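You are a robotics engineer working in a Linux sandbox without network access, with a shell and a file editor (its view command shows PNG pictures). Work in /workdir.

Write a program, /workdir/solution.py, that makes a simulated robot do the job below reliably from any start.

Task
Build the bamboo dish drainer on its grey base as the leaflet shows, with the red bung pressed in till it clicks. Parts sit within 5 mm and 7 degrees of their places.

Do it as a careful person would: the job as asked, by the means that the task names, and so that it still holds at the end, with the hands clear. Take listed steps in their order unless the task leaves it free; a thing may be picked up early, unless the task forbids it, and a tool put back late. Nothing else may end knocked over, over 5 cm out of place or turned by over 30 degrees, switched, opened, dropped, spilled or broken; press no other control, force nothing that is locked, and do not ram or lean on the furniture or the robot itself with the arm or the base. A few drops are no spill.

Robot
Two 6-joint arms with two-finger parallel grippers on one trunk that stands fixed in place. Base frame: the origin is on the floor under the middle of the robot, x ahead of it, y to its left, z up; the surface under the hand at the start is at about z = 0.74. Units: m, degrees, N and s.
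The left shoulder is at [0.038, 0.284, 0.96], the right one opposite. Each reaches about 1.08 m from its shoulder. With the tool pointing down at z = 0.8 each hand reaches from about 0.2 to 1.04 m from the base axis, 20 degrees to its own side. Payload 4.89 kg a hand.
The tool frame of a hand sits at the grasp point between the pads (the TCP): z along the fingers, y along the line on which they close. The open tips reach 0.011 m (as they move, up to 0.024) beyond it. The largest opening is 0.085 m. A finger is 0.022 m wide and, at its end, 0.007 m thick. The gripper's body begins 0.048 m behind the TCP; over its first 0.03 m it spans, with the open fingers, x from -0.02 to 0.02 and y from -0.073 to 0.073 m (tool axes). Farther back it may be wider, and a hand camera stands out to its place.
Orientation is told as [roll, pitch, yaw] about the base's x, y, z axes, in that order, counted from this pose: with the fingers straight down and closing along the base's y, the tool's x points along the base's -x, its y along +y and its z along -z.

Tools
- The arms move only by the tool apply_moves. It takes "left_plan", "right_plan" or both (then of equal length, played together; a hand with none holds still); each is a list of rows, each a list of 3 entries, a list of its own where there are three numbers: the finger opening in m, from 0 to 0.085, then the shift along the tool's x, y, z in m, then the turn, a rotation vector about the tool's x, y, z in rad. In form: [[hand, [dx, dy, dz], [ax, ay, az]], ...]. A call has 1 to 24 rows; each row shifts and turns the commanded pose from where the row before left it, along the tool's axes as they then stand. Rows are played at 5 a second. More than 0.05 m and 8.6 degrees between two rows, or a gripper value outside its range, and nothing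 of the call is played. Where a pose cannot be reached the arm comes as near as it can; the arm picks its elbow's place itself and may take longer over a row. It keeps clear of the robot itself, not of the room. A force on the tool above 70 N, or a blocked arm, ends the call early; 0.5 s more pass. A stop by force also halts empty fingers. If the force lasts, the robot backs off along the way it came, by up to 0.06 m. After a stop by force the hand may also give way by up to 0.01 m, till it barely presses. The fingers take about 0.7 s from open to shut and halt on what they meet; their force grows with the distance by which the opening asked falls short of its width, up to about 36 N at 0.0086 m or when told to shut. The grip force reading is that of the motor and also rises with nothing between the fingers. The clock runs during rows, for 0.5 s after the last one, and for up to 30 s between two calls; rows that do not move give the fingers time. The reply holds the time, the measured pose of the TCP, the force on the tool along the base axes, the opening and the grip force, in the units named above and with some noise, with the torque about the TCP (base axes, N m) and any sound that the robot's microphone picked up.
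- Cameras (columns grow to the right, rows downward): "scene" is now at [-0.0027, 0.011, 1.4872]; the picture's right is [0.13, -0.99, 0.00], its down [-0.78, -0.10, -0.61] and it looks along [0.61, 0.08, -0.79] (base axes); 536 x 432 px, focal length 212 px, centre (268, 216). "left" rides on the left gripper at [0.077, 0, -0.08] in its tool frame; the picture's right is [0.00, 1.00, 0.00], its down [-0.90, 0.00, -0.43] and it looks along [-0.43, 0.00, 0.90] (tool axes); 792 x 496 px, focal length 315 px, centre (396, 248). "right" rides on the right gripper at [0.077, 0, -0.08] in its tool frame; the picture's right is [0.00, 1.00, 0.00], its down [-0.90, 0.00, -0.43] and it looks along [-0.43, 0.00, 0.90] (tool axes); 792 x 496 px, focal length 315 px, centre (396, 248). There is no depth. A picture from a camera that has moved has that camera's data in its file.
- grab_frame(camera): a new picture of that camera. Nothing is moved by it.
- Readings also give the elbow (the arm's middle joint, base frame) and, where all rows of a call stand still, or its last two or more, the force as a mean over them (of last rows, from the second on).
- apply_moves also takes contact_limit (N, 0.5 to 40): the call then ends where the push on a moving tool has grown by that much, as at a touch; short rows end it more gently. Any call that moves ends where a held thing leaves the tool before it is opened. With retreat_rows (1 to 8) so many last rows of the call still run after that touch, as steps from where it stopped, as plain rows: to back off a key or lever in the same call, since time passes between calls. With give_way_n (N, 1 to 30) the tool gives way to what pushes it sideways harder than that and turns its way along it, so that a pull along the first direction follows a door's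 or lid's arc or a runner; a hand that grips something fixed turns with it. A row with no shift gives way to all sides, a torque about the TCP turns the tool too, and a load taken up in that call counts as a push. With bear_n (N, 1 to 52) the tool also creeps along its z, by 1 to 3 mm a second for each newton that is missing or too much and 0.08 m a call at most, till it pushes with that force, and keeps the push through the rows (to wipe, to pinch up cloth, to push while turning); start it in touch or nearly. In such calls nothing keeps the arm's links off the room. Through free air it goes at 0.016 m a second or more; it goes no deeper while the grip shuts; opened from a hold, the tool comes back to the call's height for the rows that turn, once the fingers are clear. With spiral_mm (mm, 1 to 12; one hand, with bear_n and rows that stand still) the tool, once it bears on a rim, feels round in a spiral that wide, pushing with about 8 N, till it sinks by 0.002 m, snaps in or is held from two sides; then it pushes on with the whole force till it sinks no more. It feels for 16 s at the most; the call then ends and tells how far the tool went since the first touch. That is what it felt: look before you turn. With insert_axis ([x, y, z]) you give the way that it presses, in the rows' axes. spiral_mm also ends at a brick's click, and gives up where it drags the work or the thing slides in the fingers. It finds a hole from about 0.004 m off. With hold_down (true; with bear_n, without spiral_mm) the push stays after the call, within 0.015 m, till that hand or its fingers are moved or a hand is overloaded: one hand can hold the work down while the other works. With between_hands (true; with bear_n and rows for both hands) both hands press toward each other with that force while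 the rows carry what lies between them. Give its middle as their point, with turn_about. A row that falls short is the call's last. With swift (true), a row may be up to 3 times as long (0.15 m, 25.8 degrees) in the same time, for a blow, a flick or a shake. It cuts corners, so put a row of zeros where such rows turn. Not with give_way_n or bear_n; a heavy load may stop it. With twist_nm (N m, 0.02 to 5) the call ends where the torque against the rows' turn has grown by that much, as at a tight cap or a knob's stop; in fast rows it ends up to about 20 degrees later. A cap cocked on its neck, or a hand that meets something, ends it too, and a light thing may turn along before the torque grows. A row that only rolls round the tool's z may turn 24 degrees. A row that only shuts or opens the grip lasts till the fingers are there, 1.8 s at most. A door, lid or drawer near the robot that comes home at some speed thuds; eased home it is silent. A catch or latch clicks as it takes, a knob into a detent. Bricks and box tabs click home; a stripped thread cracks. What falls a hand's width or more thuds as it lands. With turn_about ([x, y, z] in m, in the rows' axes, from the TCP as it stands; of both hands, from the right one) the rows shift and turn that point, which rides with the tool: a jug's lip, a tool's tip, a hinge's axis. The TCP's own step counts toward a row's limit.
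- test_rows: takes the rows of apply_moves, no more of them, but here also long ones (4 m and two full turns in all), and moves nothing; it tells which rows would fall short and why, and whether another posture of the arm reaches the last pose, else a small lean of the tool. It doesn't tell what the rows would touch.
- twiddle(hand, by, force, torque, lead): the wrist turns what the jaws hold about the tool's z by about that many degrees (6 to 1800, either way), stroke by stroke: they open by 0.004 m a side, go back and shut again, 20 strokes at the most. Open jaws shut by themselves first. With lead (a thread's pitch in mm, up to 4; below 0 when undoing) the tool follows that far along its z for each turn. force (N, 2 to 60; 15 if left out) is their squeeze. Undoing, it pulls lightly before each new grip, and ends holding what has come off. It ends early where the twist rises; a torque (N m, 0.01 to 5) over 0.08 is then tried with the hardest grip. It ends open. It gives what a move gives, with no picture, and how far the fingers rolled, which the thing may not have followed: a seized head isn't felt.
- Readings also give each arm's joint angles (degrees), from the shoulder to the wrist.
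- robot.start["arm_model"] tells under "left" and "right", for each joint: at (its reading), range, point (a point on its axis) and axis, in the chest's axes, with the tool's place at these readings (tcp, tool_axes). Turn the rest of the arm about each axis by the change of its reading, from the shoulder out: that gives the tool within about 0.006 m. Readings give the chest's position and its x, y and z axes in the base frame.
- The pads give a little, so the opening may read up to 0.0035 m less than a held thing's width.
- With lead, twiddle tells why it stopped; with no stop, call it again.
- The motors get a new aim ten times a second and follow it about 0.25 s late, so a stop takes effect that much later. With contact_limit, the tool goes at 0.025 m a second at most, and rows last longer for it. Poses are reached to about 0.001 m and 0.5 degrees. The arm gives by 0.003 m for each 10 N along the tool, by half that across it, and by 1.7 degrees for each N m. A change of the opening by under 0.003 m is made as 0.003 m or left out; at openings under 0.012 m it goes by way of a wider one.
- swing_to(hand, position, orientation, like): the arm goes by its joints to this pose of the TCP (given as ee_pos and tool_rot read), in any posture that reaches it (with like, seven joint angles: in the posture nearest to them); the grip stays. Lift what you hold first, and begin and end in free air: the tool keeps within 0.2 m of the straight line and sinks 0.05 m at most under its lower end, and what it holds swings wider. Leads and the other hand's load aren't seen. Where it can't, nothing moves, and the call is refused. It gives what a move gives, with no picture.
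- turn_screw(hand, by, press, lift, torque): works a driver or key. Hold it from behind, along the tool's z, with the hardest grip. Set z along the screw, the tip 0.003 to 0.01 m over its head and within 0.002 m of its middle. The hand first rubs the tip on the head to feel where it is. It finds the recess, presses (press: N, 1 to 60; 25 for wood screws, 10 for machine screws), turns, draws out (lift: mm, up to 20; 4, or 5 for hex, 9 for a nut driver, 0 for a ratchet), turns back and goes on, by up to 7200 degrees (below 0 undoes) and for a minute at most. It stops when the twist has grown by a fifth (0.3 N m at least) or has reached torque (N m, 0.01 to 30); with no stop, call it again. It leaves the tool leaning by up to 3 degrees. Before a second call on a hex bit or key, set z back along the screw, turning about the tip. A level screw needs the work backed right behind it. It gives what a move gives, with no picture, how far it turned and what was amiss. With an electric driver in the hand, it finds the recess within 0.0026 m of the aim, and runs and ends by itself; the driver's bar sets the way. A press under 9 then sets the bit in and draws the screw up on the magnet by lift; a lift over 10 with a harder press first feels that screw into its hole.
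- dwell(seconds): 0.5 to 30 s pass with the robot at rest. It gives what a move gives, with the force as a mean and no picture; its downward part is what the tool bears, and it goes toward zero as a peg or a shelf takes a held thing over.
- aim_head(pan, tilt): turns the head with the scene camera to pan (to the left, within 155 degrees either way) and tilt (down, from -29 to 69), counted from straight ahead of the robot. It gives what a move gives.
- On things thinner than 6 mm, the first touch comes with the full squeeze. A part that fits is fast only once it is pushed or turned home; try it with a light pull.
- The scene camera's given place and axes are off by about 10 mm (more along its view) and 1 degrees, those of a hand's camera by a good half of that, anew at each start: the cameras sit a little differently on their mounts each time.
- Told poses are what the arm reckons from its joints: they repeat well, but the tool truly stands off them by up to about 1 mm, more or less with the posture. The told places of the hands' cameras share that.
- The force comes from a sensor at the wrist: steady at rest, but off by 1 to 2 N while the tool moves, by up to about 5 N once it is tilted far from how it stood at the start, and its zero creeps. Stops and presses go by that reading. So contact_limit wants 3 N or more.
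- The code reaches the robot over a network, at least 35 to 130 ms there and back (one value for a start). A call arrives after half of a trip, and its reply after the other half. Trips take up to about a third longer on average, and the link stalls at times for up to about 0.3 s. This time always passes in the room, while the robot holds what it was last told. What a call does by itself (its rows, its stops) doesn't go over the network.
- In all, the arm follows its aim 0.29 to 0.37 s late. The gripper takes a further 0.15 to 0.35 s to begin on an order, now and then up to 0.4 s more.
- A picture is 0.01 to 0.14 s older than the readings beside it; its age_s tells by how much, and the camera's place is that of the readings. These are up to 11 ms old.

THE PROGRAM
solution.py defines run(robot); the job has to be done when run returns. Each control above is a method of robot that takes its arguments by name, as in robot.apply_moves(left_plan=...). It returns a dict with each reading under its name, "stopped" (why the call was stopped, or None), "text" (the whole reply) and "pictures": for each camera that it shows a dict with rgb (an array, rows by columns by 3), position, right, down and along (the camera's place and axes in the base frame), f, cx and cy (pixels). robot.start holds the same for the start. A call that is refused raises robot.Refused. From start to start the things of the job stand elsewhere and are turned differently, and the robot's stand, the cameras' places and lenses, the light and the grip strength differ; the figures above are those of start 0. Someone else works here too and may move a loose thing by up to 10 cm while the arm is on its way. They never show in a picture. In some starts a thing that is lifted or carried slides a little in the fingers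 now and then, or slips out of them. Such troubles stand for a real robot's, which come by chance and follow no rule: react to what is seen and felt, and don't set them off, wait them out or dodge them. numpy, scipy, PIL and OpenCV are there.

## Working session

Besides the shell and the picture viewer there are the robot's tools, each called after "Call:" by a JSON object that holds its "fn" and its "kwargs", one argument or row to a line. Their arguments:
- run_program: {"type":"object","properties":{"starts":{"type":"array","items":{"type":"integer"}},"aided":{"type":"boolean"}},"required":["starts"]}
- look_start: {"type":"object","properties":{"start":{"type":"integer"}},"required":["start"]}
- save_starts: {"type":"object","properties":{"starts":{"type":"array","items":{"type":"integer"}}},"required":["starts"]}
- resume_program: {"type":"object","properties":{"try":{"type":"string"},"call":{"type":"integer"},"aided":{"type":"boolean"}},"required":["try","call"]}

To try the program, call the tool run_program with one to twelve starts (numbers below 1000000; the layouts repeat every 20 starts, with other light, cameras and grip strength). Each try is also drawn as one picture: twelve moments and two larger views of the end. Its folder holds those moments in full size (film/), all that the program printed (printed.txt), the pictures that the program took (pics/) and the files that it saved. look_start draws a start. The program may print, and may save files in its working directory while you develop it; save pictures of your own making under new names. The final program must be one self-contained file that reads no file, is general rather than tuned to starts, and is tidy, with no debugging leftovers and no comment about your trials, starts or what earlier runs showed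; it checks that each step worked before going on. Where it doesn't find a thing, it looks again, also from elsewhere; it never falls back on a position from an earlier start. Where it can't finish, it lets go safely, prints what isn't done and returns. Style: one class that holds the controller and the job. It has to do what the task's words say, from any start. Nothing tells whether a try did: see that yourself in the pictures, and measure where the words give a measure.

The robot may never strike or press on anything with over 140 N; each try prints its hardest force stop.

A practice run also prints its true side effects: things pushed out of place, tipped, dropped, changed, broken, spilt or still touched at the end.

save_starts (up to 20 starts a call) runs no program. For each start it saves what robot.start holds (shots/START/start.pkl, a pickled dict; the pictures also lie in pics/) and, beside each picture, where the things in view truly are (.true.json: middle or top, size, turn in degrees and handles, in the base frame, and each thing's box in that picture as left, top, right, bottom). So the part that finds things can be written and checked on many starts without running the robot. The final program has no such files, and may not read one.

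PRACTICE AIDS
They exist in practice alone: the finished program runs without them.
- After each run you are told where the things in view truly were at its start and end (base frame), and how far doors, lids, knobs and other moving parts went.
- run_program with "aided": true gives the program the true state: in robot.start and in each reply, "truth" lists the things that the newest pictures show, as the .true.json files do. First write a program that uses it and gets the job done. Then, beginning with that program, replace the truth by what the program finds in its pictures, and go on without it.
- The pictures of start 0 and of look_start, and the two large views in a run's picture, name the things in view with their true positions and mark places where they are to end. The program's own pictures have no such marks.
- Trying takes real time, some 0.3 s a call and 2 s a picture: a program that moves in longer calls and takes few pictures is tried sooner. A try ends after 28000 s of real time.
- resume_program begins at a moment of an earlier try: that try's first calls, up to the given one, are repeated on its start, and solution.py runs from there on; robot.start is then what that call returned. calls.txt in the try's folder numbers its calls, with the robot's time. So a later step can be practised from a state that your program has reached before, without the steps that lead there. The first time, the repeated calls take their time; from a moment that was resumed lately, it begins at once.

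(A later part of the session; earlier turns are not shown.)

```bash
cd /workdir && cat src/a_core.py src/b_things.py
```

```text
"""Builds the bamboo dish drainer: bung, feet, rails, pegs, posts and cup, in the leaflet's order.

The hand cameras are calibrated on the tray and on their own fingers. Parts are found by colour and
fitted edge by edge to models. Each is gripped where the hand has room, measured again in the fingers,
set in by touch and looked at once it is let go. After a mishap the bench is surveyed and planned anew.
Shapes are given in mm; all else is in m and rad. Poses are 4 x 4 matrices.
"""
import collections
import contextlib
import copy
import functools
import itertools
from types import SimpleNamespace

import cv2
import numpy as np
from scipy.linalg import eigvalsh
from scipy.spatial import cKDTree
from scipy.spatial.transform import Rotation

MM = 1e-3
DEG = np.pi / 180
EX, EY, EZ = np.eye(3)
CORNERS = np.array(list(itertools.product((-1.0, 1.0), repeat=3)))
HANDS = ("left", "right")
OTHER = dict(zip(HANDS, HANDS[::-1]))
TOOL_DOWN = np.diag([-1.0, 1.0, -1.0])
COMPASS = Rotation.from_rotvec(np.outer(np.arange(0, 360, 15) * DEG, EZ)).as_matrix()
PARKED = {"left": (0.36, 0.33, 1.10), "right": (0.36, -0.40, 1.10)}
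FULL_OPEN = 0.085
BENCH_HEIGHT = 0.74
AMPLE_ROOM = 0.02
RANDOM = np.random.default_rng(0)


# ---------------------------------------------------------------- geometry

def unit(v):
    return v / (np.linalg.norm(v, axis=-1, keepdims=True) + 1e-12)


def dot(a, b):
    return np.einsum("...i,...i", a, b)


def turn(vector):
    return Rotation.from_rotvec(vector).as_matrix()


def turn_vector(rot):
    return Rotation.from_matrix(rot).as_rotvec()


def turn_between(a, b):
    """The least turn that takes the unit vector a to b."""
    axis = np.cross(a, b)
    sine = np.linalg.norm(axis)
    if sine < 1e-9:
        axis = np.cross(a, EX if abs(a[0]) < 0.9 else EY)
    return turn(unit(axis) * np.arctan2(sine, a @ b))


def angle_between(a, b):
    return np.arccos(np.clip(dot(a, b), -1, 1))


def wrap(angle):
    return (angle + np.pi) % (2 * np.pi) - np.pi


def make_pose(rot=np.eye(3), pos=(0, 0, 0)):
    """One pose, or a stack of them from stacked turns and positions."""
    pose = np.zeros(np.broadcast_shapes(np.shape(rot)[:-2], np.shape(pos)[:-1]) + (4, 4))
    pose[..., :3, :3], pose[..., :3, 3], pose[..., 3, 3] = rot, pos, 1
    return pose


invert = np.linalg.inv


def carry_points(pose, points):
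    offset = pose[:3, 3] if pose.ndim == 2 else pose[:, None, :3, 3]
    return np.asarray(points) @ pose[..., :3, :3].swapaxes(-1, -2) + offset


def shifted(pose, offset):
    return make_pose(pose[..., :3, :3], pose[..., :3, 3] + offset)


def nudged(pose, offset):
    """The pose, shifted and turned in place along and about the outer axes."""
    return make_pose(turn(offset[..., 3:]) @ pose[:3, :3], pose[:3, 3] + offset[..., :3])


def twist_pose(twist):
    return make_pose(turn(twist[3:]), twist[:3])


def pose_offset(pose, origin):
    return np.r_[pose[:3, 3] - origin[:3, 3], turn_vector(pose[:3, :3] @ origin[:3, :3].T)]


def heading(pose):
    return np.arctan2(pose[1, 0], pose[0, 0])


def midpoints(half, spacing):
    count = max(1, round(2 * half / spacing))
    return ((np.arange(count) + 0.5) / count * 2 - 1) * half


def box(x, y, z, adds=True):
    """A box over the ranges x, y and z, added to a shape or cut from it."""
    low, high = np.array([x, y, z], float).T * MM
    return SimpleNamespace(adds=adds, is_round=False, centre=(low + high) / 2, half=abs(high - low) / 2)


def cylinder(diameter, z, at=(0, 0), adds=True, top=None):
    """An upright cylinder over the range z, or a cone that narrows to the diameter top."""
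    r = diameter / 2
    solid = box((at[0] - r, at[0] + r), (at[1] - r, at[1] + r), z, adds)
    slope = (diameter - (top or diameter)) / 2 / (z[1] - z[0])
    solid.is_round, solid.radius = True, lambda height: r * MM - slope * (height + solid.half[2])
    return solid


class Shape:
    """A solid of boxes and cylinders, with the points of its edges and of its skin."""

    def __init__(self, name, colour, solids, spacing, rolls=(0,), holds=(), cap=np.inf, bevel=0):
        """It can rest tipped over by each of rolls (degrees), the first being upright.

        Each of holds is a roll and a yaw that face the hand, the point to grip, the width there and a cost.
        Above the height cap it is white. Its ridges are cut back by bevel.
        """
        self.name, self.colour, self.solids, self.spacing, self.holds = name, colour, solids, spacing * MM, holds
        self.cap, self.bevel = cap * MM, bevel * MM
        self.is_round = solids[0].is_round
        self.tipping_axis = EY if self.is_round else EX
        self.rests = [turn(roll * DEG * self.tipping_axis) for roll in rolls]
        self.twins = make_pose(COMPASS if self.is_round else COMPASS[::12])
        if len(solids) == 1 and self.is_round:
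            self.twins = np.vstack([self.twins, self.twins @ make_pose(turn(np.pi * EX))])
        self.bounds = [(solid.centre, solid.half) for solid in solids if solid.adds]
        self.low = np.min([centre - half for centre, half in self.bounds], 0)
        self.high = np.max([centre + half for centre, half in self.bounds], 0)
        self.edges = self._find_edges()
        self._skins = {}

    def contains(self, points, grow=0.0):
        inside = np.zeros(points.shape[:-1], bool)
        for solid in self.solids:
            x, y, z = np.moveaxis(points - solid.centre, -1, 0)
            more = grow if solid.adds else -grow
            if solid.is_round:
                within = x ** 2 + y ** 2 < (solid.radius(z) + more) ** 2
            else:
                within = (abs(x) < solid.half[0] + more) & (abs(y) < solid.half[1] + more)
            within &= abs(z) < solid.half[2] + more
            inside = inside | within if solid.adds else inside & ~within
        return inside

    def _find_edges(self):
        """Edge points, the ways into the two faces that meet there, and whether it is a ridge."""
        found = []
        for solid in self.solids:
            centre, half = solid.centre, solid.half
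            if solid.is_round:
                angles = midpoints(np.pi, min(self.spacing / half[0], 0.2))
                radial = np.outer(np.cos(angles), EX) + np.outer(np.sin(angles), EY)
                for z in (-half[2], half[2]):
                    found.append((centre + radial * solid.radius(z) + z * EZ, radial, EZ, not solid.adds))
                continue
            for k, s, t in itertools.product(range(3), (-1, 1), (-1, 1)):
                along, a, b = np.roll(np.eye(3), -k, axis=0)
                steps = midpoints(half[k], self.spacing)
                found.append((centre + (s * a + t * b) * half + np.outer(steps, along), a, b, False))
        points = np.vstack([f[0] for f in found])
        a, b = (np.vstack([np.broadcast_to(f[k], f[0].shape) for f in found]) for k in (1, 2))
        bore = np.concatenate([np.full(len(f[0]), f[3]) for f in found])
        signs = np.array([(1, 1), (1, -1), (-1, 1), (-1, -1)])
        filled = np.stack([self.contains(points + 0.1 * MM * (s * a + t * b)) for s, t in signs], 1)
        ridge = filled.sum(1) == 1
        keep = ridge | ((filled.sum(1) == 3) & ~(bore & (self.colour == "wood")))
        odd = signs[np.where(ridge, filled.argmax(1), filled.argmin(1))]
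        return points[keep], (a * odd[:, :1])[keep], (b * odd[:, 1:])[keep], ridge[keep], bore[keep]

    def skin(self, spacing):
        """Points all over the surface."""
        if spacing not in self._skins:
            found = []
            for solid in self.solids:
                grids = [np.linspace(-h, h, int(2 * h / spacing) + 2) for h in solid.half]
                for k in (2,) if solid.is_round else range(3):
                    axes = [g[[0, -1]] if i == k else g for i, g in enumerate(grids)]
                    found.append(solid.centre + np.stack(np.meshgrid(*axes), -1).reshape(-1, 3))
                if solid.is_round:
                    angle, z = np.meshgrid(midpoints(np.pi, min(spacing / solid.half[0], 0.8)), grids[2])
                    wall = np.stack([np.cos(angle) * solid.radius(z), np.sin(angle) * solid.radius(z), z], -1)
                    found.append(solid.centre + wall.reshape(-1, 3))
            points = np.vstack(found)
            around = self.contains(points[:, None] + 1e-5 * CORNERS)
            self._skins[spacing] = points[around.any(1) & ~around.all(1)]
        return self._skins[spacing]

    def boxes(self, pose):
        return [(pose @ make_pose(pos=centre), half) for centre, half in self.bounds]

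    def aligned(self, target, pose):
        """The target pose, turned within the shape's symmetry to be as like the other pose as can be."""
        twins = target @ self.twins
        nearest = twins[np.einsum("nij,ij->n", twins[:, :3, :3], pose[:3, :3]).argmax()]
        if not self.is_round:
            return nearest
        return make_pose(turn_between(pose[:3, 2], nearest[:3, 2]) @ pose[:3, :3], nearest[:3, 3])

    def on_ground(self, rot):
        """Its pose when it is turned so and touches level ground at height zero."""
        return make_pose(rot, -(self.skin(0.002) @ rot[2]).min() * EZ)

    def probes(self, rest):
        """Points inside it and just beside it when it rests so."""
        points = self.skin(0.004) @ rest.T
        low, high = points.min(0), points.max(0)
        margin = 0.008 + 0.04 * (high - low).min(where=(True, True, False), initial=1)
        cloud = RANDOM.uniform(low - margin * (EX + EY), high + margin * (EX + EY), (6000, 3)) @ rest
        near = [np.any([(abs(cloud - centre) < half + grow).all(1) for centre, half in self.bounds], 0)
                for grow in (-MM, 0.4 * margin, margin)]
        white = cloud[:, 2] > self.cap
        return cloud[near[0] & ~white][:60], cloud[near[2] & (white | ~near[1])][:80]

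    def outline(self, eye, up):
        """The edges seen from eye: points, directions, the side with more of a cue, and that cue.

        The cue is 0 for none, 1 for brightness and 2 for a warm colour. Level faces are taken to
        be brighter than upright ones. The grey tray's outer wall mirrors the bench, so only its top counts.
        """
        points, a, b, ridge, bore = self.edges
        sight = unit(eye - points)
        outward = np.where(ridge, -1.0, 1.0)[:, None]
        normal_a, normal_b = outward * b, outward * a
        sees_a, sees_b = dot(normal_a, sight) > 0.02, dot(normal_b, sight) > 0.02
        crease = (dot(normal_a, sight) > 0.15) & (dot(normal_b, sight) > 0.15) & (self.bevel == 0)
        contour = ridge & (sees_a != sees_b)
        lit_a, lit_b = normal_a @ up, normal_b @ up
        inward = np.where(sees_a[:, None], a, b)
        side = np.where(crease[:, None], np.where((lit_a > lit_b)[:, None], a, b), inward)
        cue = np.where(crease, abs(lit_a - lit_b) > 0.5, 0)
        if self.colour in ("red", "wood"):
            cue = np.where(contour, np.where(bore, 1, 2), cue * (self.colour == "wood"))
        elif self.colour == "grey":
            upright = np.where(sees_a, lit_a, lit_b) < 0.5
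            side = np.where((contour & upright)[:, None], -side, side)
            contour &= upright | (bore & (dot(a, sight) > 0))
            outer = (abs(points) > self.high - MM)[:, :2].any(1)
            crease = np.where(outer, points[:, 2] > self.high[2] - 0.1 * MM, crease)
            contour &= ~outer
            side = np.where(outer[:, None], -(a + b) * (1, 1, 0), side)
            cue = np.where(outer, 2, np.where(contour, 1, cue))
        else:
            cue = 0 * cue
        keep = crease | contour
        sheer = contour & (abs(dot(a, sight)) > abs(dot(b, sight)))
        points = points + self.bevel * np.where(sheer[:, None], a, b) * (points[:, 2:] < self.cap)
        found = [(points[keep], np.cross(a, b)[keep], side[keep], cue[keep])]
        for solid in self.solids:
            x, y, z = eye - solid.centre
            if not (solid.adds and solid.is_round) or np.hypot(x, y) < 1.5 * abs(solid.radius(z)):
                continue
            heights = midpoints(solid.half[2], self.spacing)[:, None]
            for sign in (-1, 1):
                angle = np.arctan2(y, x) + sign * np.arccos(solid.radius(z) / np.hypot(x, y))
                radial = np.array([np.cos(angle), np.sin(angle), 0])
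                line = solid.centre + radial * solid.radius(heights) + heights * EZ
                line = line[self.contains(line - 0.1 * MM * radial) & ~self.contains(line + 0.1 * MM * radial)]
                ones = np.ones((len(line), 1))
                cue = {"grey": 1, "steel": 0}.get(self.colour, 2)
                found.append((line, ones * EZ, ones * radial * (1 if cue == 1 else -1), np.full(len(line), cue)))
        points, along, side, cue = (np.concatenate(column) for column in zip(*found))
        steps = 0.8 * MM * 1.35 ** np.arange(17)
        rays = points[:, None] + unit(eye - points)[:, None] * steps[:, None]
        seen = ~self.contains(rays, -0.1 * MM - self.bevel).any(1) & (points[:, 2] < self.cap + 8 * MM)
        return points[seen], along[seen], side[seen], np.where(points[:, 2] < self.cap, cue, 0)[seen]


# ---------------------------------------------------------------- the things on the bench

FOOT_YS, RAIL_XS, RAIL_Y = (140, -70), (42, -42), 35
HOLES = (80, 48, 16, -16, -48, -80)
RING, SOCKET = (29.8, -130.7), (-49.9, -132.8)


def bar_holds(width, height, offsets):
    """Grips just under each long face of a bar, at these distances from its middle."""
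    faces = ((0, (0, height / 2 - 4), width), (180, (0, 4 - height / 2), width),
             (90, (4 - width / 2, 0), height), (-90, (width / 2 - 4, 0), height))
    return [(roll, 0, (x, *point), across, abs(x) / 25) for roll, point, across in faces for x in offsets]


def round_holds(*spots):
    """Grips across the axis of a round shape, each at a height, with the width there and a cost."""
    return [(0, 0, (0, 0, z), width, cost) for z, width, cost in spots]


TRAY = Shape("base", "grey", [
    box((-89.7, 89.7), (-174.6, 174.6), (0, 15.5)), box((-85, 85), (-170, 170), (6, 15.5), False),
    *(box((s * 59.2, s * 76.7), (y + t * 10, y + t * 13.2), (6, 14))
      for y in FOOT_YS for s in (-1, 1) for t in (-1, 1)),
    cylinder(63.6, (6, 15.4), RING), cylinder(57.6, (6, 15.4), RING, False),
    cylinder(25.4, (6, 14.5), SOCKET), cylinder(18.5, (6, 14.5), SOCKET, False)], 2.5)
MAT = Shape("mat", "green", [box((-137, 137), (-114.5, 114.5), (0, 7.5))], 4)
RACK = Shape("rack", "green", [
    box((-137, 137), (-114.5, 114.5), (0, 7.5)),
    *(box((x - 13, x + 13), (-94.5, 94.5), (7.5, 23.5)) for x in (10, 58, 106))], 4)
BUNG = Shape("bung", "red", [
    cylinder(16.2, (-8, -7), top=17.6), cylinder(17.6, (-7, 0)), cylinder(25.7, (0, 3.2)),
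    cylinder(13.4, (3.2, 16.9)), cylinder(13.4, (16.9, 18.2), top=11.1)], 1.2,
    (0, 65, 113, 180), round_holds((10.5, 13.6, 0), (1.5, 25.7, 3)))
FOOT = Shape("foot", "wood", [
    box((-83.7, 83.7), (-8.9, 8.9), (-12, 12)),
    *(box((x - 10.5, x + 10.5), (-8.9, 8.9), (2, 12), False) for x in RAIL_XS)], 2,
    (0, 90, 180), bar_holds(18, 24, (0, -18, 18)) + [(0, 90, (0, y, 8.5), 63, 3) for y in (-5, 0, 5)])
RAIL = Shape("rail", "wood", [
    box((-124.6, 124.6), (-10, 10), (-13, 13)),
    *(box((y - RAIL_Y - 9.5, y - RAIL_Y + 9.5), (-10, 10), (-13, -4), False) for y in FOOT_YS),
    *(cylinder(12.8, (-3, 13), (x, 0), False) for x in HOLES)], 2,
    (0, 90, 180), bar_holds(20, 26, (0, -32, 32, -75, 75)))
PEG = Shape("peg", "wood", [cylinder(11.9, (-50, 50))], 2.5,
            (0, 90), round_holds((38, 12, 0), (22, 12, 1), (0, 12, 2)), bevel=1.3)
POST = Shape("post", "wood", [cylinder(11.9, (-74.2, 50.5)), cylinder(17, (50.5, 74.2))], 2.5,
             (0, 89), round_holds((63, 17, 0), (28, 12, 1), (-10, 12, 2)), cap=50, bevel=1.3)
CUP = Shape("cup", "steel", [cylinder(55.5, (-47.5, 47.5)), cylinder(53.5, (-45.5, 47.5), adds=False)], 2.5,
            (0, 90), round_holds((36, 55.5, 0), (10, 55.5, 1), (-36, 55.5, 3)))
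STOCK = {TRAY: 1, RACK: 1, MAT: 1, RAIL: 2, FOOT: 2, POST: 2, PEG: 10, CUP: 1, BUNG: 1}
FLAT = {TRAY: 6 * MM, RACK: 8.8 * MM, MAT: 8 * MM}
JOINTS = {RAIL: (FOOT, np.outer(RAIL_XS, EX) * MM), PEG: (RAIL, np.outer(HOLES, EX) * MM)}
JOINTS[POST] = JOINTS[PEG]


def freedom(shape):
    """How readily a resting shape shifts and turns, along and about x, y and z."""
    tilt = 0.01 if shape in FLAT else 4 if shape.is_round else 1
    return np.array([1, 1, min(tilt, 1), tilt, tilt, 1])


def slacks(shape, upright):
    """The tilts (degrees) and heights (mm) at which a shape may be let go and still settles into a rest."""
    if upright and shape in (PEG, POST):
        return [(0, 0)]
    steep = [(30, 0)] if not shape.is_round else [(24, 1.5)] if upright else []
    askew = [(12, 0), (12, 4)] + steep
    return [(0, 0), (0, 4)] + askew + [(-tilt, drop) for tilt, drop in askew]


def make_place(name, shape, pos, depth, yaw=0):
    """Where a part belongs in the tray's frame, and how deep it sinks in there."""
    return SimpleNamespace(name=name, shape=shape, depth=depth * MM,
                           pose=make_pose(turn(yaw * DEG * EZ), np.multiply(pos, MM)))


SIDES = tuple(zip(("far", "near"), RAIL_XS))
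PLACES = [
    make_place("bung", BUNG, (*SOCKET, 14.5), 8),
    *(make_place(f"foot {k + 1}", FOOT, (0, y, 18), 9.5) for k, y in enumerate(FOOT_YS)),
    *(make_place(f"{side} rail", RAIL, (x, RAIL_Y, 23), 11, 90) for side, x in SIDES),
    *(make_place(f"{side} peg {k + 1}", PEG, (x, RAIL_Y + y, 70), 16)
      for side, x in SIDES for k, y in enumerate(HOLES[:-1])),
    *(make_place(f"{side} post", POST, (x, RAIL_Y + HOLES[-1], 94.2), 16) for side, x in SIDES),
    make_place("cup", CUP, (*RING, 53.5), 9.5)]
ACROSS_FEET = make_pose(turn(90 * DEG * EZ), np.array([0, RAIL_Y - 11, 30]) * MM)

# The work keeps to this stretch of the bench (tray's frame). The fence stands for the leaflet behind it,
# the wall on its left and the filter unit on the next bench.
AREA_X, AREA_Y = (-0.235, 0.17), (-0.6, 0.6)
ARM_LIMIT = 0.549
FENCE = np.vstack([
    [(0.17 + 0.3 * z, y, z) for y in np.arange(-0.32, 0.3, 0.01) for z in np.arange(0, 0.29, 0.01)],
    [(x, 0.615, z) for x in np.arange(-0.3, 0.4, 0.015) for z in np.arange(0, 0.5, 0.015)],
    [(x + 0.15 * z, y - min(0.15 * z, 0.035), z) for z in np.arange(0, 0.52, 0.015) for d in np.arange(0, 0.2, 0.015)
     for x, y in ((0.07 + d, -0.65), (0.07, -0.65 - d))]])
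```

```bash
cd /workdir && cat src/c_hand.py src/d_sight.py
```

```text
# ---------------------------------------------------------------- hands and arms

class PadShape:
    """The edges of the two finger pads that stand out in the picture of their own camera."""

    def __init__(self, gap):
        tip, found = tip_reach(gap), []
        for sign in (-1, 1):
            inner, grey, outer = (sign * (gap / 2 + d * MM) for d in (0, 1.38, 6.53))
            near, top = 11 * MM, tip - 37.5 * MM
            for start, end, bright, count in (
                    ((-near, inner, top + 2 * MM), (-near, inner, tip - 5 * MM), -sign * EY, 24),
                    ((-7 * MM, inner, tip), (7 * MM, inner, tip), EZ, 16),
                    ((near, grey, top + 2 * MM), (near, grey, tip - 6 * MM), sign * EY, 24),
                    ((near, outer, top + 4 * MM), (near, outer, tip - 12 * MM), -sign * EY, 18),
                    ((near, grey + sign * MM, top), (near, outer - sign * MM, top), EZ, 8)):
                line = np.linspace(start, end, count)
                ones = np.ones((count, 1))
                found.append((line, ones * unit(line[1] - line[0]), ones * bright, np.ones(count, int)))
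        self.lines = tuple(np.concatenate(column) for column in zip(*found))

    def outline(self, eye, up):
        return self.lines


def tip_reach(gap):
    """How far the finger tips reach beyond the TCP at this opening."""
    return np.sqrt(0.0575 ** 2 - (gap / 2 - 0.0057) ** 2) - 0.033


def hand_boxes(gap):
    """The gripper with its camera as (pose, half size) boxes in the tool frame."""
    tip, half = tip_reach(gap) / MM, gap / 2 / MM
    swing = np.arcsin((half - 5.7) / 57.5) - np.arcsin(37 / 57.5)
    elbow = np.array([30.6, -83.7]) + turn(-swing * EZ)[:2, :2] @ (32.5, -6.0)
    boxes = []

    def add(x, y, z):
        solid = box(x, y, z)
        boxes.append((make_pose(pos=solid.centre), solid.half))

    def link(start, end, width, thickness, sign):
        start, end = (np.array([0, sign * p[0], p[1]]) * MM for p in (start, end))
        size = np.array([width, thickness, np.linalg.norm(end - start) / MM + thickness]) * MM / 2
        way = end - start
        boxes.append((make_pose(turn(np.arctan2(-way[1], way[2]) * EX), (start + end) / 2), size))

    for sign in (-1, 1):
        add((-11, 11), sign * np.array([half, half + 7.5]), (tip - 37.5, tip))
        add((-8, 8), sign * np.array([half + 7.5, half + 13.2]), (tip - 42, tip - 6.5))
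        knuckle, heel = (half + 7.5, tip - 44), (half + 25.5, tip - 51)
        link(knuckle, (13.2, -80), 39, 12, sign)
        link(knuckle, heel, 27, 11, sign)
        link(heel, elbow, 28, 12, sign)
        link(elbow, (30.6, -83.7), 14, 14, sign)
    add((-16, 16), (-27, 27), (-75, -48))
    add((-20, 20), (-42, 42), (-100, -70))
    for a, b in ((38, 16), (29, 29), (16, 38)):
        add((-a, a), (-b, b), (-200, -97))
    add((-57, -30), (-18, 18), (-132, -83))
    add((36, 68), (-8, 8), (-130, -102))
    add((61, 99), (-18, 18), (-121, -82))
    return boxes


class Hull:
    """Boxes in the tool frame, for telling how much room there is around them."""

    def __init__(self, boxes):
        self.poses, self.halves = np.array([b[0] for b in boxes]), np.array([b[1] for b in boxes])
        self.corners = np.vstack([carry_points(pose, CORNERS * half) for pose, half in boxes])
        self.low, self.high = self.corners.min(0) - AMPLE_ROOM, self.corners.max(0) + AMPLE_ROOM

    def room(self, tool, points):
        local = carry_points(invert(tool), points)
        local = local[((local > self.low) & (local < self.high)).all(1)]
        beyond = abs((local - self.poses[:, None, :3, 3]) @ self.poses[:, :3, :3]) - self.halves[:, None]
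        return np.sqrt(np.square(np.maximum(beyond, 0)).sum(2).min(initial=AMPLE_ROOM ** 2))


@functools.lru_cache(maxsize=None)
def hand_hull(gap):
    return Hull(hand_boxes(gap))


BALL_RADII = np.array([60, 75, 70, 80, 60, 60, 60, 60]) * MM


def arm_posture(hand, tools):
    """For tool poses: the arm's span, bearing and wrist roll, whether it is possible, and balls that cover it."""
    side = 1 if hand == "left" else -1
    shoulder = np.array([0.06, 0.42 * side, 0.96])
    x, z = tools[..., :3, 0], tools[..., :3, 2]
    wrist = tools[..., :3, 3] - 0.2422 * z
    dx, dy, _ = np.moveaxis(wrist - shoulder, -1, 0)
    bearing = np.arctan2(dy, dx) + side * np.arcsin(np.minimum(0.134 / np.hypot(dx, dy), 1))
    across = np.stack([-np.sin(bearing), np.cos(bearing), 0 * bearing], -1)
    outward = unit(np.cross(z, across))
    bend = wrist - 0.1 * outward
    hinge = bend + 0.127 * side * across
    span = np.linalg.norm(hinge - shoulder, axis=-1)
    roll = np.arctan2(dot(np.cross(outward, x), z), -dot(outward, x))
    fold = np.arccos(np.clip((span ** 2 + 0.392 ** 2 - 0.425 ** 2) / (2 * 0.392 * span), -1, 1))[..., None]
    back = unit(shoulder - hinge)
    forearm = np.cos(fold) * back + np.sin(fold) * np.cross(across, back)
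    along = (hinge + length * forearm for length in (0, 0.08, 0.16, 0.27, 0.392))
    balls = np.stack([wrist, bend, (bend + hinge) / 2, *along], -2)
    possible = (span > 0.2) & (span < 0.805) & (abs(roll) < 168 * DEG) & (abs(dot(z, across)) < 0.93)
    return SimpleNamespace(span=span, bearing=bearing, roll=roll, possible=possible, balls=balls)


@functools.lru_cache(maxsize=None)
def parked_arm(hand):
    """Points all around a parked hand and its arm."""
    tool = make_pose(TOOL_DOWN, PARKED[hand])
    centres = carry_points(tool, [(0, 0, -0.04), (0, 0, -0.11), (0, 0, -0.18), (0.05, 0, -0.1)])
    centres = np.vstack([centres, arm_posture(hand, tool).balls])
    return (centres[:, None] + 0.07 * unit(RANDOM.normal(size=(200, 3)))).reshape(-1, 3)


def sweep(hand, start, end):
    """Poses from start to end that lean and roll evenly, the way round that the wrist can go."""
    leans, yaws = [], []
    for tool in (start, end):
        lean = turn_between(-EZ, tool[:3, 2])
        posture = arm_posture(hand, tool)
        near = posture.bearing + posture.roll
        leans.append(turn_vector(lean))
        yaws.append(near + wrap(heading(lean.T @ tool[:3, :3] @ TOOL_DOWN) - near))
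    way = end[:3, 3] - start[:3, 3]
    count = max(np.linalg.norm(way) / 0.04, (np.linalg.norm(leans[1] - leans[0]) + abs(yaws[1] - yaws[0])) / 0.13)
    shares = np.linspace(0, 1, int(count) + 2)[:, None]
    rots = turn(leans[0] + shares * (leans[1] - leans[0])) @ turn((yaws[0] + shares * (yaws[1] - yaws[0])) * EZ)
    return make_pose(rots @ TOOL_DOWN, start[:3, 3] + shares * way)


def way_out(tool):
    """The most upward direction in which the fingers slide along what is between them."""
    return unit(EZ - tool[:3, 1] * tool[2, 1])


@functools.lru_cache(maxsize=None)
def grips(shape):
    """The ways to grip a shape: the tool's pose in its frame, the width, and how awkward it is.

    A firm grip is one to set the part in with.
    """
    pad_spots = [(0, 11, 0), (0, 6, 0.7), (0, 3.5, 2)]
    pad_spots += [(s * aside, *rest) for aside, *rest in ((5, 6, 1), (3.5, 4, 1.8), (7.6, 3.4, 2.5)) for s in (-1, 1)]
    found = []
    for roll, yaw, point, width, cost in shape.holds:
        pitches = range(-165, 181, 15) if shape.is_round or yaw else (0, -20, 20, -35, 35)
        for pitch, (aside, bite, poor) in itertools.product(pitches, pad_spots):
            rot = turn(yaw * DEG * EZ) @ turn(roll * DEG * EX) @ TOOL_DOWN @ turn(pitch * DEG * EY)
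            pos = np.multiply(point, MM) + rot @ (aside * MM, 0, bite * MM - tip_reach(width * MM))
            firm = cost < 3 and (poor < 2.5 or shape in (PEG, POST)) and abs(pitch) <= (30 if shape is BUNG else 60)
            found.append(SimpleNamespace(tool=make_pose(rot, pos), width=width * MM, firm=firm,
                                         cost=cost + poor + min(max(pitch, 0) / 15, 2)))
    hulls = [hand_hull(round(grip.width + 0.002, 4)) for grip in found]
    return [grip for grip, hull in zip(found, hulls) if hull.room(grip.tool, shape.skin(0.002)) > 0.6 * MM]


def firm_grips(shape):
    return [grip for grip in grips(shape) if grip.firm]


# ---------------------------------------------------------------- pictures

def camera_pose(picture):
    axes = np.transpose([picture[key] for key in ("right", "down", "along")])
    return make_pose(Rotation.from_matrix(axes).as_matrix(), picture["position"])


def disc(size):
    return cv2.getStructuringElement(cv2.MORPH_ELLIPSE, (size, size))


def hidden(eye, points, boxes, margin=1.2 * MM):
    """Which points lie behind one of the (pose, half size) boxes."""
    if not boxes or not len(points):
        return np.zeros(len(points), bool)
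    poses, half = np.array([b[0] for b in boxes]), np.array([b[1] for b in boxes]) + margin
    start = np.einsum("mji,mj->mi", poses[:, :3, :3], eye - poses[:, :3, 3])
    outside = (abs(start) > half).any(1)
    rays = (points - eye) @ poses[outside, :3, :3] + 1e-12
    near, far = ((s * half - start)[outside, None] / rays for s in (-1, 1))
    enter, leave = np.minimum(near, far).max(2), np.maximum(near, far).min(2)
    return ((enter < leave) & (enter < 1) & (enter > 0)).any(0)


class View:
    """A picture, with the pose and the opening of the hand that took it, if one did."""

    def __init__(self, picture, mount, tool=np.eye(4), gap=None):
        self.rgb = cv2.GaussianBlur(picture["rgb"].astype(np.float32), (0, 0), 0.6)
        self.focal, self.centre = picture["f"], np.array([picture["cx"], picture["cy"]]) - 0.5
        self.mount, self.tool, self.gap = mount, tool, gap
        self.hand_boxes = [] if gap is None else [(tool @ pose, half) for pose, half in hand_boxes(gap)]

    @property
    def camera(self):
        return self.tool @ self.mount

    def project(self, points):
        local = carry_points(invert(self.camera), points)
        return local[..., :2] / np.maximum(local[..., 2:], 1e-3) * self.focal + self.centre

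    def within(self, pixels, margin=0):
        size = np.array(self.rgb.shape[1::-1]) - 1
        return ((pixels >= margin) & (pixels <= size - margin)).all(-1)

    def sample(self, image, poses, points):
        """For each pose, the values of a picture-sized image where the points show; zero outside it."""
        relative = (invert(self.camera) @ poses).astype(np.float32)
        x, y, z = (relative[:, k, :3] @ np.float32(points).T + relative[:, k, 3:] for k in range(3))
        scale = np.float32(self.focal) / np.maximum(z, 1e-3)
        column, row = np.float32(self.centre)
        return cv2.remap(image, x * scale + column, y * scale + row, cv2.INTER_LINEAR)

    def over_area(self, bench):
        """Which pixels look onto the working stretch of the bench."""
        camera = invert(bench) @ self.camera
        pixels = np.dstack(np.meshgrid(*map(np.arange, self.rgb.shape[1::-1])))
        rays = (pixels - self.centre) / self.focal @ camera[:3, :2].T + camera[:3, 2]
        spots = camera[:2, 3] + rays[..., :2] * camera[2, 3] / np.maximum(-rays[..., 2:], 1e-6)
        low, high = np.transpose([AREA_X, AREA_Y])
        return ((spots > low) & (spots < high)).all(2)

    def colours(self, middle, bench):
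        """For each colour an image of votes from -1 to 1, judged against the white bench around middle."""
        grid = np.mgrid[-0.2:0.2:30j, -0.25:0.25:40j, 0:0:1j].reshape(3, -1).T + (*middle[:2], BENCH_HEIGHT)
        top = self.sample(self.rgb, np.eye(4)[None], grid)[0][self.within(self.project(grid))]
        white = np.median(top[top.min(1) >= np.percentile(top.min(1), 65)], 0) if len(top) else 200
        logs = np.log(self.rgb / white + 0.04)
        red, blue, level = logs[..., 0] - logs[..., 1], logs[..., 2] - logs[..., 1], logs.mean(2)
        green, warm = (red < -0.13) & (blue < -0.04), (red - blue > 0.35) & (red > 0.04)
        dotted = cv2.morphologyEx(level, cv2.MORPH_BLACKHAT, disc(7)) > 0.08
        steel = (~green & ~warm & (dotted | (level < -0.6) | (level > 0.2))).astype(np.uint8)
        inside = self.over_area(bench)
        steel = cv2.morphologyEx(cv2.morphologyEx(steel, cv2.MORPH_CLOSE, disc(13)), cv2.MORPH_OPEN, disc(7)) * inside
        for contour in cv2.findContours(steel, cv2.RETR_EXTERNAL, cv2.CHAIN_APPROX_SIMPLE)[0]:
            if max(cv2.boundingRect(contour)[2:]) < 160:
                cv2.fillConvexPoly(steel, cv2.convexHull(contour), 1)
        grey = ~green & (cv2.blur(blue - red, (3, 3)) - 0.15 * level > 0.065)
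        votes = {"green": 2.0 * green + warm - 1, "grey": 2.0 * grey + (warm & ~grey) - 1, "steel": 2.0 * steel - 1,
                 "red": 2.0 * (red > 0.65) - 1, "wood": 2.0 * (warm & (red <= 0.65)) - 1}
        return {colour: image * inside if colour in ("wood", "steel") else image for colour, image in votes.items()}

    def masked(self, votes, boxes):
        """The votes with none where the hand or one of the boxes shows."""
        image = votes.astype(np.float32)
        for pose, half in self.hand_boxes + boxes:
            corners = carry_points(pose, CORNERS * (half + MM))
            if carry_points(invert(self.camera), corners)[:, 2].min() > 0.01:
                cv2.fillConvexPoly(image, cv2.convexHull(self.project(corners).round().astype(np.int32)), 0)
        return image

    def slopes(self):
        """How brightness and warmth change along the rows and down the columns."""
        rgb = cv2.GaussianBlur(self.rgb, (0, 0), 1.0)
        level, warmth = rgb.mean(2), rgb[..., 0] - rgb[..., 1:].mean(2)
        scale = cv2.blur(level, (9, 9)) + 40
        return np.dstack([np.gradient(image, axis=axis) / scale for image in (level, warmth) for axis in (1, 0)])

    def find_edges(self, pixels, normals, cue, reach):
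        """Looks along each normal for an edge: how far off it lies, and how strong it is."""
        offsets = np.arange(-2 * round(2 * reach + 2), 2 * round(2 * reach + 2) + 1) / 2
        along = normals[:, None, ::-1] * (1, -1)
        grid = (pixels[:, None] + normals[:, None] * offsets[:, None]).astype(np.float32)
        profile = sum(cv2.remap(self.rgb, grid + np.float32(s * along), None, cv2.INTER_LINEAR,
                                borderMode=cv2.BORDER_REPLICATE) for s in (-1, 0, 1)) / 3
        level = profile.mean(2)
        warmth = profile[..., 0] - profile[..., 1:].mean(2)
        scale = level.mean(1, keepdims=True) + 40
        change = np.linalg.norm(profile[:, 2:] - profile[:, :-2], axis=2) / np.sqrt(3) / scale
        brighter, warmer = ((v[:, 2:] - v[:, :-2]) / scale for v in (level, warmth))
        strength = edge_strength(cue[:, None], change, brighter, warmer)
        peak = (strength[:, 1:-1] >= strength[:, :-2]) & (strength[:, 1:-1] > strength[:, 2:])
        merit = np.sqrt(np.maximum(strength[:, 1:-1], 0)) * peak * np.exp(-0.5 * (offsets[2:-2] / reach) ** 2)
        rows, best = np.arange(len(pixels)), merit.argmax(1)
        before, top, after = (strength[rows, best + k] for k in range(3))
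        offset = offsets[best + 2] + np.clip(0.25 * (before - after) / (before - 2 * top + after - 1e-9), -0.3, 0.3)
        return offset, np.where(merit[rows, best] > 0, top, 0)


def edge_strength(cue, change, brighter, warmer):
    return np.where(cue == 2, 0.5 * change + warmer, np.where(cue == 1, brighter, change))


class Sighting:
    """The edges of one shape in one view; the shape's pose is given in the frame of carrier."""

    def __init__(self, shape, pose, view, boxes=(), carrier=np.eye(4)):
        self.view, self.carrier = view, carrier
        place = carrier @ pose
        points, along, side, cue = shape.outline(carry_points(invert(place), view.camera[:3, 3]), place[2, :3])
        world = carry_points(place, points)
        pixels = view.project(world)
        way = view.project(carry_points(place, points + 0.1 * MM * along)) - pixels
        normals = unit(way)[:, ::-1] * (1, -1)
        toward = view.project(carry_points(place, points + 0.1 * MM * side)) - pixels
        normals *= np.where(dot(normals, toward) < 0, -1, 1)[:, None]
        keep = view.within(pixels, 6) & ~hidden(view.camera[:3, 3], world, boxes)
        self.points, self.normals, self.cue = points[keep], normals[keep], cue[keep]

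    def match(self, poses):
        """For each of many poses, the sum of how well the picture shows an edge at some of the points."""
        some = slice(None, None, len(self.points) // 200 + 1)
        if not len(self.points):
            return np.zeros(len(poses))
        slopes = self.view.sample(self.view.slopes, self.carrier @ poses, self.points[some])
        x, y = np.float32(self.normals[some]).T
        brighter, warmer = (slopes[..., k] * x + slopes[..., k + 1] * y for k in (0, 2))
        strength = edge_strength(self.cue[some], np.sqrt(brighter ** 2 + 0.25 * warmer ** 2), brighter, warmer)
        return np.tanh(strength / 0.05).sum(1) * some.step

    def measure(self, pose, reach):
        """Per edge point: its miss in pixels, a weight, and the miss's slopes by shape and camera twist."""
        if not len(self.points):
            return np.zeros(0), np.zeros(0), np.zeros((0, 6)), np.zeros((0, 6))
        relative = invert(self.view.camera) @ self.carrier @ pose
        local = carry_points(relative, self.points)
        flat = local[:, :2] / local[:, 2:]
        miss, strength = self.view.find_edges(flat * self.view.focal + self.view.centre, self.normals, self.cue, reach)
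        slope = np.c_[self.normals, -dot(self.normals, flat)] * self.view.focal / local[:, 2:]
        own = slope @ relative[:3, :3]
        weight = np.clip((strength - 0.008) / 0.04, 0, 1)
        return miss, weight, np.c_[own, np.cross(self.points, own)], -np.c_[slope, np.cross(local, slope)]


def robust(miss, weight, reach):
    """Weights of edge points; neighbours share their errors, so each counts for little."""
    return 0.5 * weight / (1 + (miss / (0.4 * reach)) ** 2)


def fit_pose(shape, pose, looks, spread, expected=None):
    """Moves a shape onto its edges in the looks, each (view, boxes that may hide it, carrier).

    spread tells how far it may be from the expected pose, along and about the carrier's axes.
    Returns the pose, the number of edge points, the share of them that were met, a proof from both,
    and the support: that share among the points that pin the pose down in its least confirmed direction.
    """
    expected = pose if expected is None else expected
    stiffness = np.diag(1 / np.square(spread))
    for step, reach in enumerate((4, 3, 2, 1.5, 1.5)):
        if step in (0, 2):
            sightings = [Sighting(shape, pose, *look) for look in looks]
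        miss, weight, slopes, _ = (np.concatenate(c) for c in zip(*(s.measure(pose, reach) for s in sightings)))
        axes = np.kron(np.eye(2), pose[:3, :3])
        weighted = slopes.T * robust(miss, weight, reach)
        twist = np.linalg.solve(weighted @ slopes + axes.T @ stiffness @ axes,
                                weighted @ miss - axes.T @ stiffness @ pose_offset(pose, expected))
        pose = pose @ twist_pose(twist)
    met = (abs(miss - slopes @ twist) < 1.0) * np.minimum(2 * weight, 1)
    support = eigvalsh(*(slopes.T * w @ slopes + 4 * axes.T @ stiffness @ axes for w in (met, 1))).min()
    return SimpleNamespace(pose=pose, count=len(met), share=met.sum() / max(len(met), 1), proof=(met - 0.6).sum(),
                           support=support, strain=np.square(pose_offset(pose, expected) / spread).sum())


def convincing(shape, fit):
    """Whether a fit shows that the shape is there.

    Wood stands out best, so most is asked of it, and yet more of a rail, which also fits when one hole off.
    """
    if shape.colour != "wood":
        return fit.share > 0.45
    return fit.share > 0.58 and fit.support > (1.4 - fit.share if shape is RAIL else 0.22)


def look_alikes(shape):
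    """The moves after which a shape looks much the same: a bar's rolls, and a rail's shifts by one hole."""
    rolls = [make_pose(turn(k * 90 * DEG * EX)) for k in range(4 if shape in (FOOT, RAIL) else 1)]
    return rolls + [make_pose(pos=sign * (HOLES[0] - HOLES[1]) * MM * EX) for sign in (-1, 1) if shape is RAIL]


def climb(score, pose, spread, count):
    """Tries random poses ever closer around the best so far; returns that pose and its score."""
    for shrink in (1, 0.5, 0.25, 0.1):
        twists = RANDOM.normal(size=(count if shrink == 1 else count // 4, 6)) * spread * shrink
        twists[0] = 0
        poses = nudged(pose, twists)
        scores = score(poses)
        pose = poses[scores.argmax()]
    return pose, scores.max()


def seek_pose(shape, pose, looks, spread, count=2000):
    """Like fit_pose, for a shape that may be many pixels off."""
    sightings = [Sighting(shape, pose, *look) for look in looks]
    start = climb(lambda poses: sum(s.match(poses) for s in sightings), pose, spread, count)[0]
    return max((fit_pose(shape, p, looks, spread, pose) for p in (pose, start)), key=lambda fit: fit.share)


def guess_poses(shape, ballots, region, count):
    """The likeliest resting poses of a shape over the points region, from (view, votes) pairs."""

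    def likeness(poses, points):
        votes = np.array([view.sample(image, poses, points) for view, image in ballots])
        seen = abs(votes).sum(0)
        return (np.maximum(1.5 * votes.sum(0) - 0.5 * seen, -seen) / np.maximum(seen, min(2, len(ballots)))).mean(1)

    guesses = []
    for rest in shape.rests:
        inner, outer = shape.probes(rest)

        def score(poses):
            return likeness(poses, inner) - 0.5 * likeness(poses, outer)

        centres = region + shape.on_ground(rest)[:3, 3]
        core = inner @ rest.T
        core[:, :2] *= 0.8 * min(core[:, :2].std(0)) / max(core[:, :2].std(0))
        merit = likeness(make_pose(pos=centres), core[:20])
        centres = centres[np.argsort(-merit)[:min(700, (merit > 0.2).sum())]]
        yaws = [0.0] if shape.is_round and abs(rest[2, 2]) > 0.99 else np.arange(0, np.pi, 10 * DEG)
        if not len(centres):
            continue
        poses = make_pose(turn(np.outer(yaws, EZ))[:, None] @ rest, centres).reshape(-1, 4, 4)
        scores = score(poses)
        for _ in range(count):
            if scores.max() < 0.3:
                break
            best = poses[scores.argmax()]
            guesses.append(climb(score, best, freedom(shape) * (4, 4, 2, 10, 10, 70) * MM, 600))
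            alike = abs(poses[:, :3, :3] - best[:3, :3]).max((1, 2)) < 0.4
            apart = abs((poses[:, :3, 3] - best[:3, 3]) @ best[:3, :3]) / (0.4 * (shape.high - shape.low) + 0.004)
            scores[alike & (apart.max(1) < 1)] = -np.inf
    return sorted(guesses, key=lambda guess: -guess[1])


def calibrate(views, tray):
    """Tunes the views' camera mount in place, on the finger pads and the tray; returns the tray's pose."""
    mount, spread = views[0].mount, np.r_[0.02, 0.02, 0.003, 0.001, 0.001, 0.1, [0.005] * 3, [0.01] * 3]
    moved = np.zeros(len(spread))
    for reach in (6, 5, 4, 3, 2, 1.5, 3, 2, 1.5, 1.2):
        normal, pull = np.diag(spread ** -2), -moved * spread ** -2
        for view in views:
            for shape, pose, look in ((TRAY, tray, (view, view.hand_boxes)),
                                      (PadShape(view.gap), np.eye(4), (view, (), view.tool))):
                miss, weight, by_shape, by_camera = Sighting(shape, pose, *look).measure(pose, reach)
                slopes = np.c_[by_shape * (shape is TRAY), by_camera]
                weighted = slopes.T * robust(miss, weight, reach)
                normal, pull = normal + weighted @ slopes, pull + weighted @ miss
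        step = np.linalg.solve(normal, pull)
        moved, tray, mount[:] = moved + step, tray @ twist_pose(step[:6]), mount @ twist_pose(step[6:])
    return tray
```

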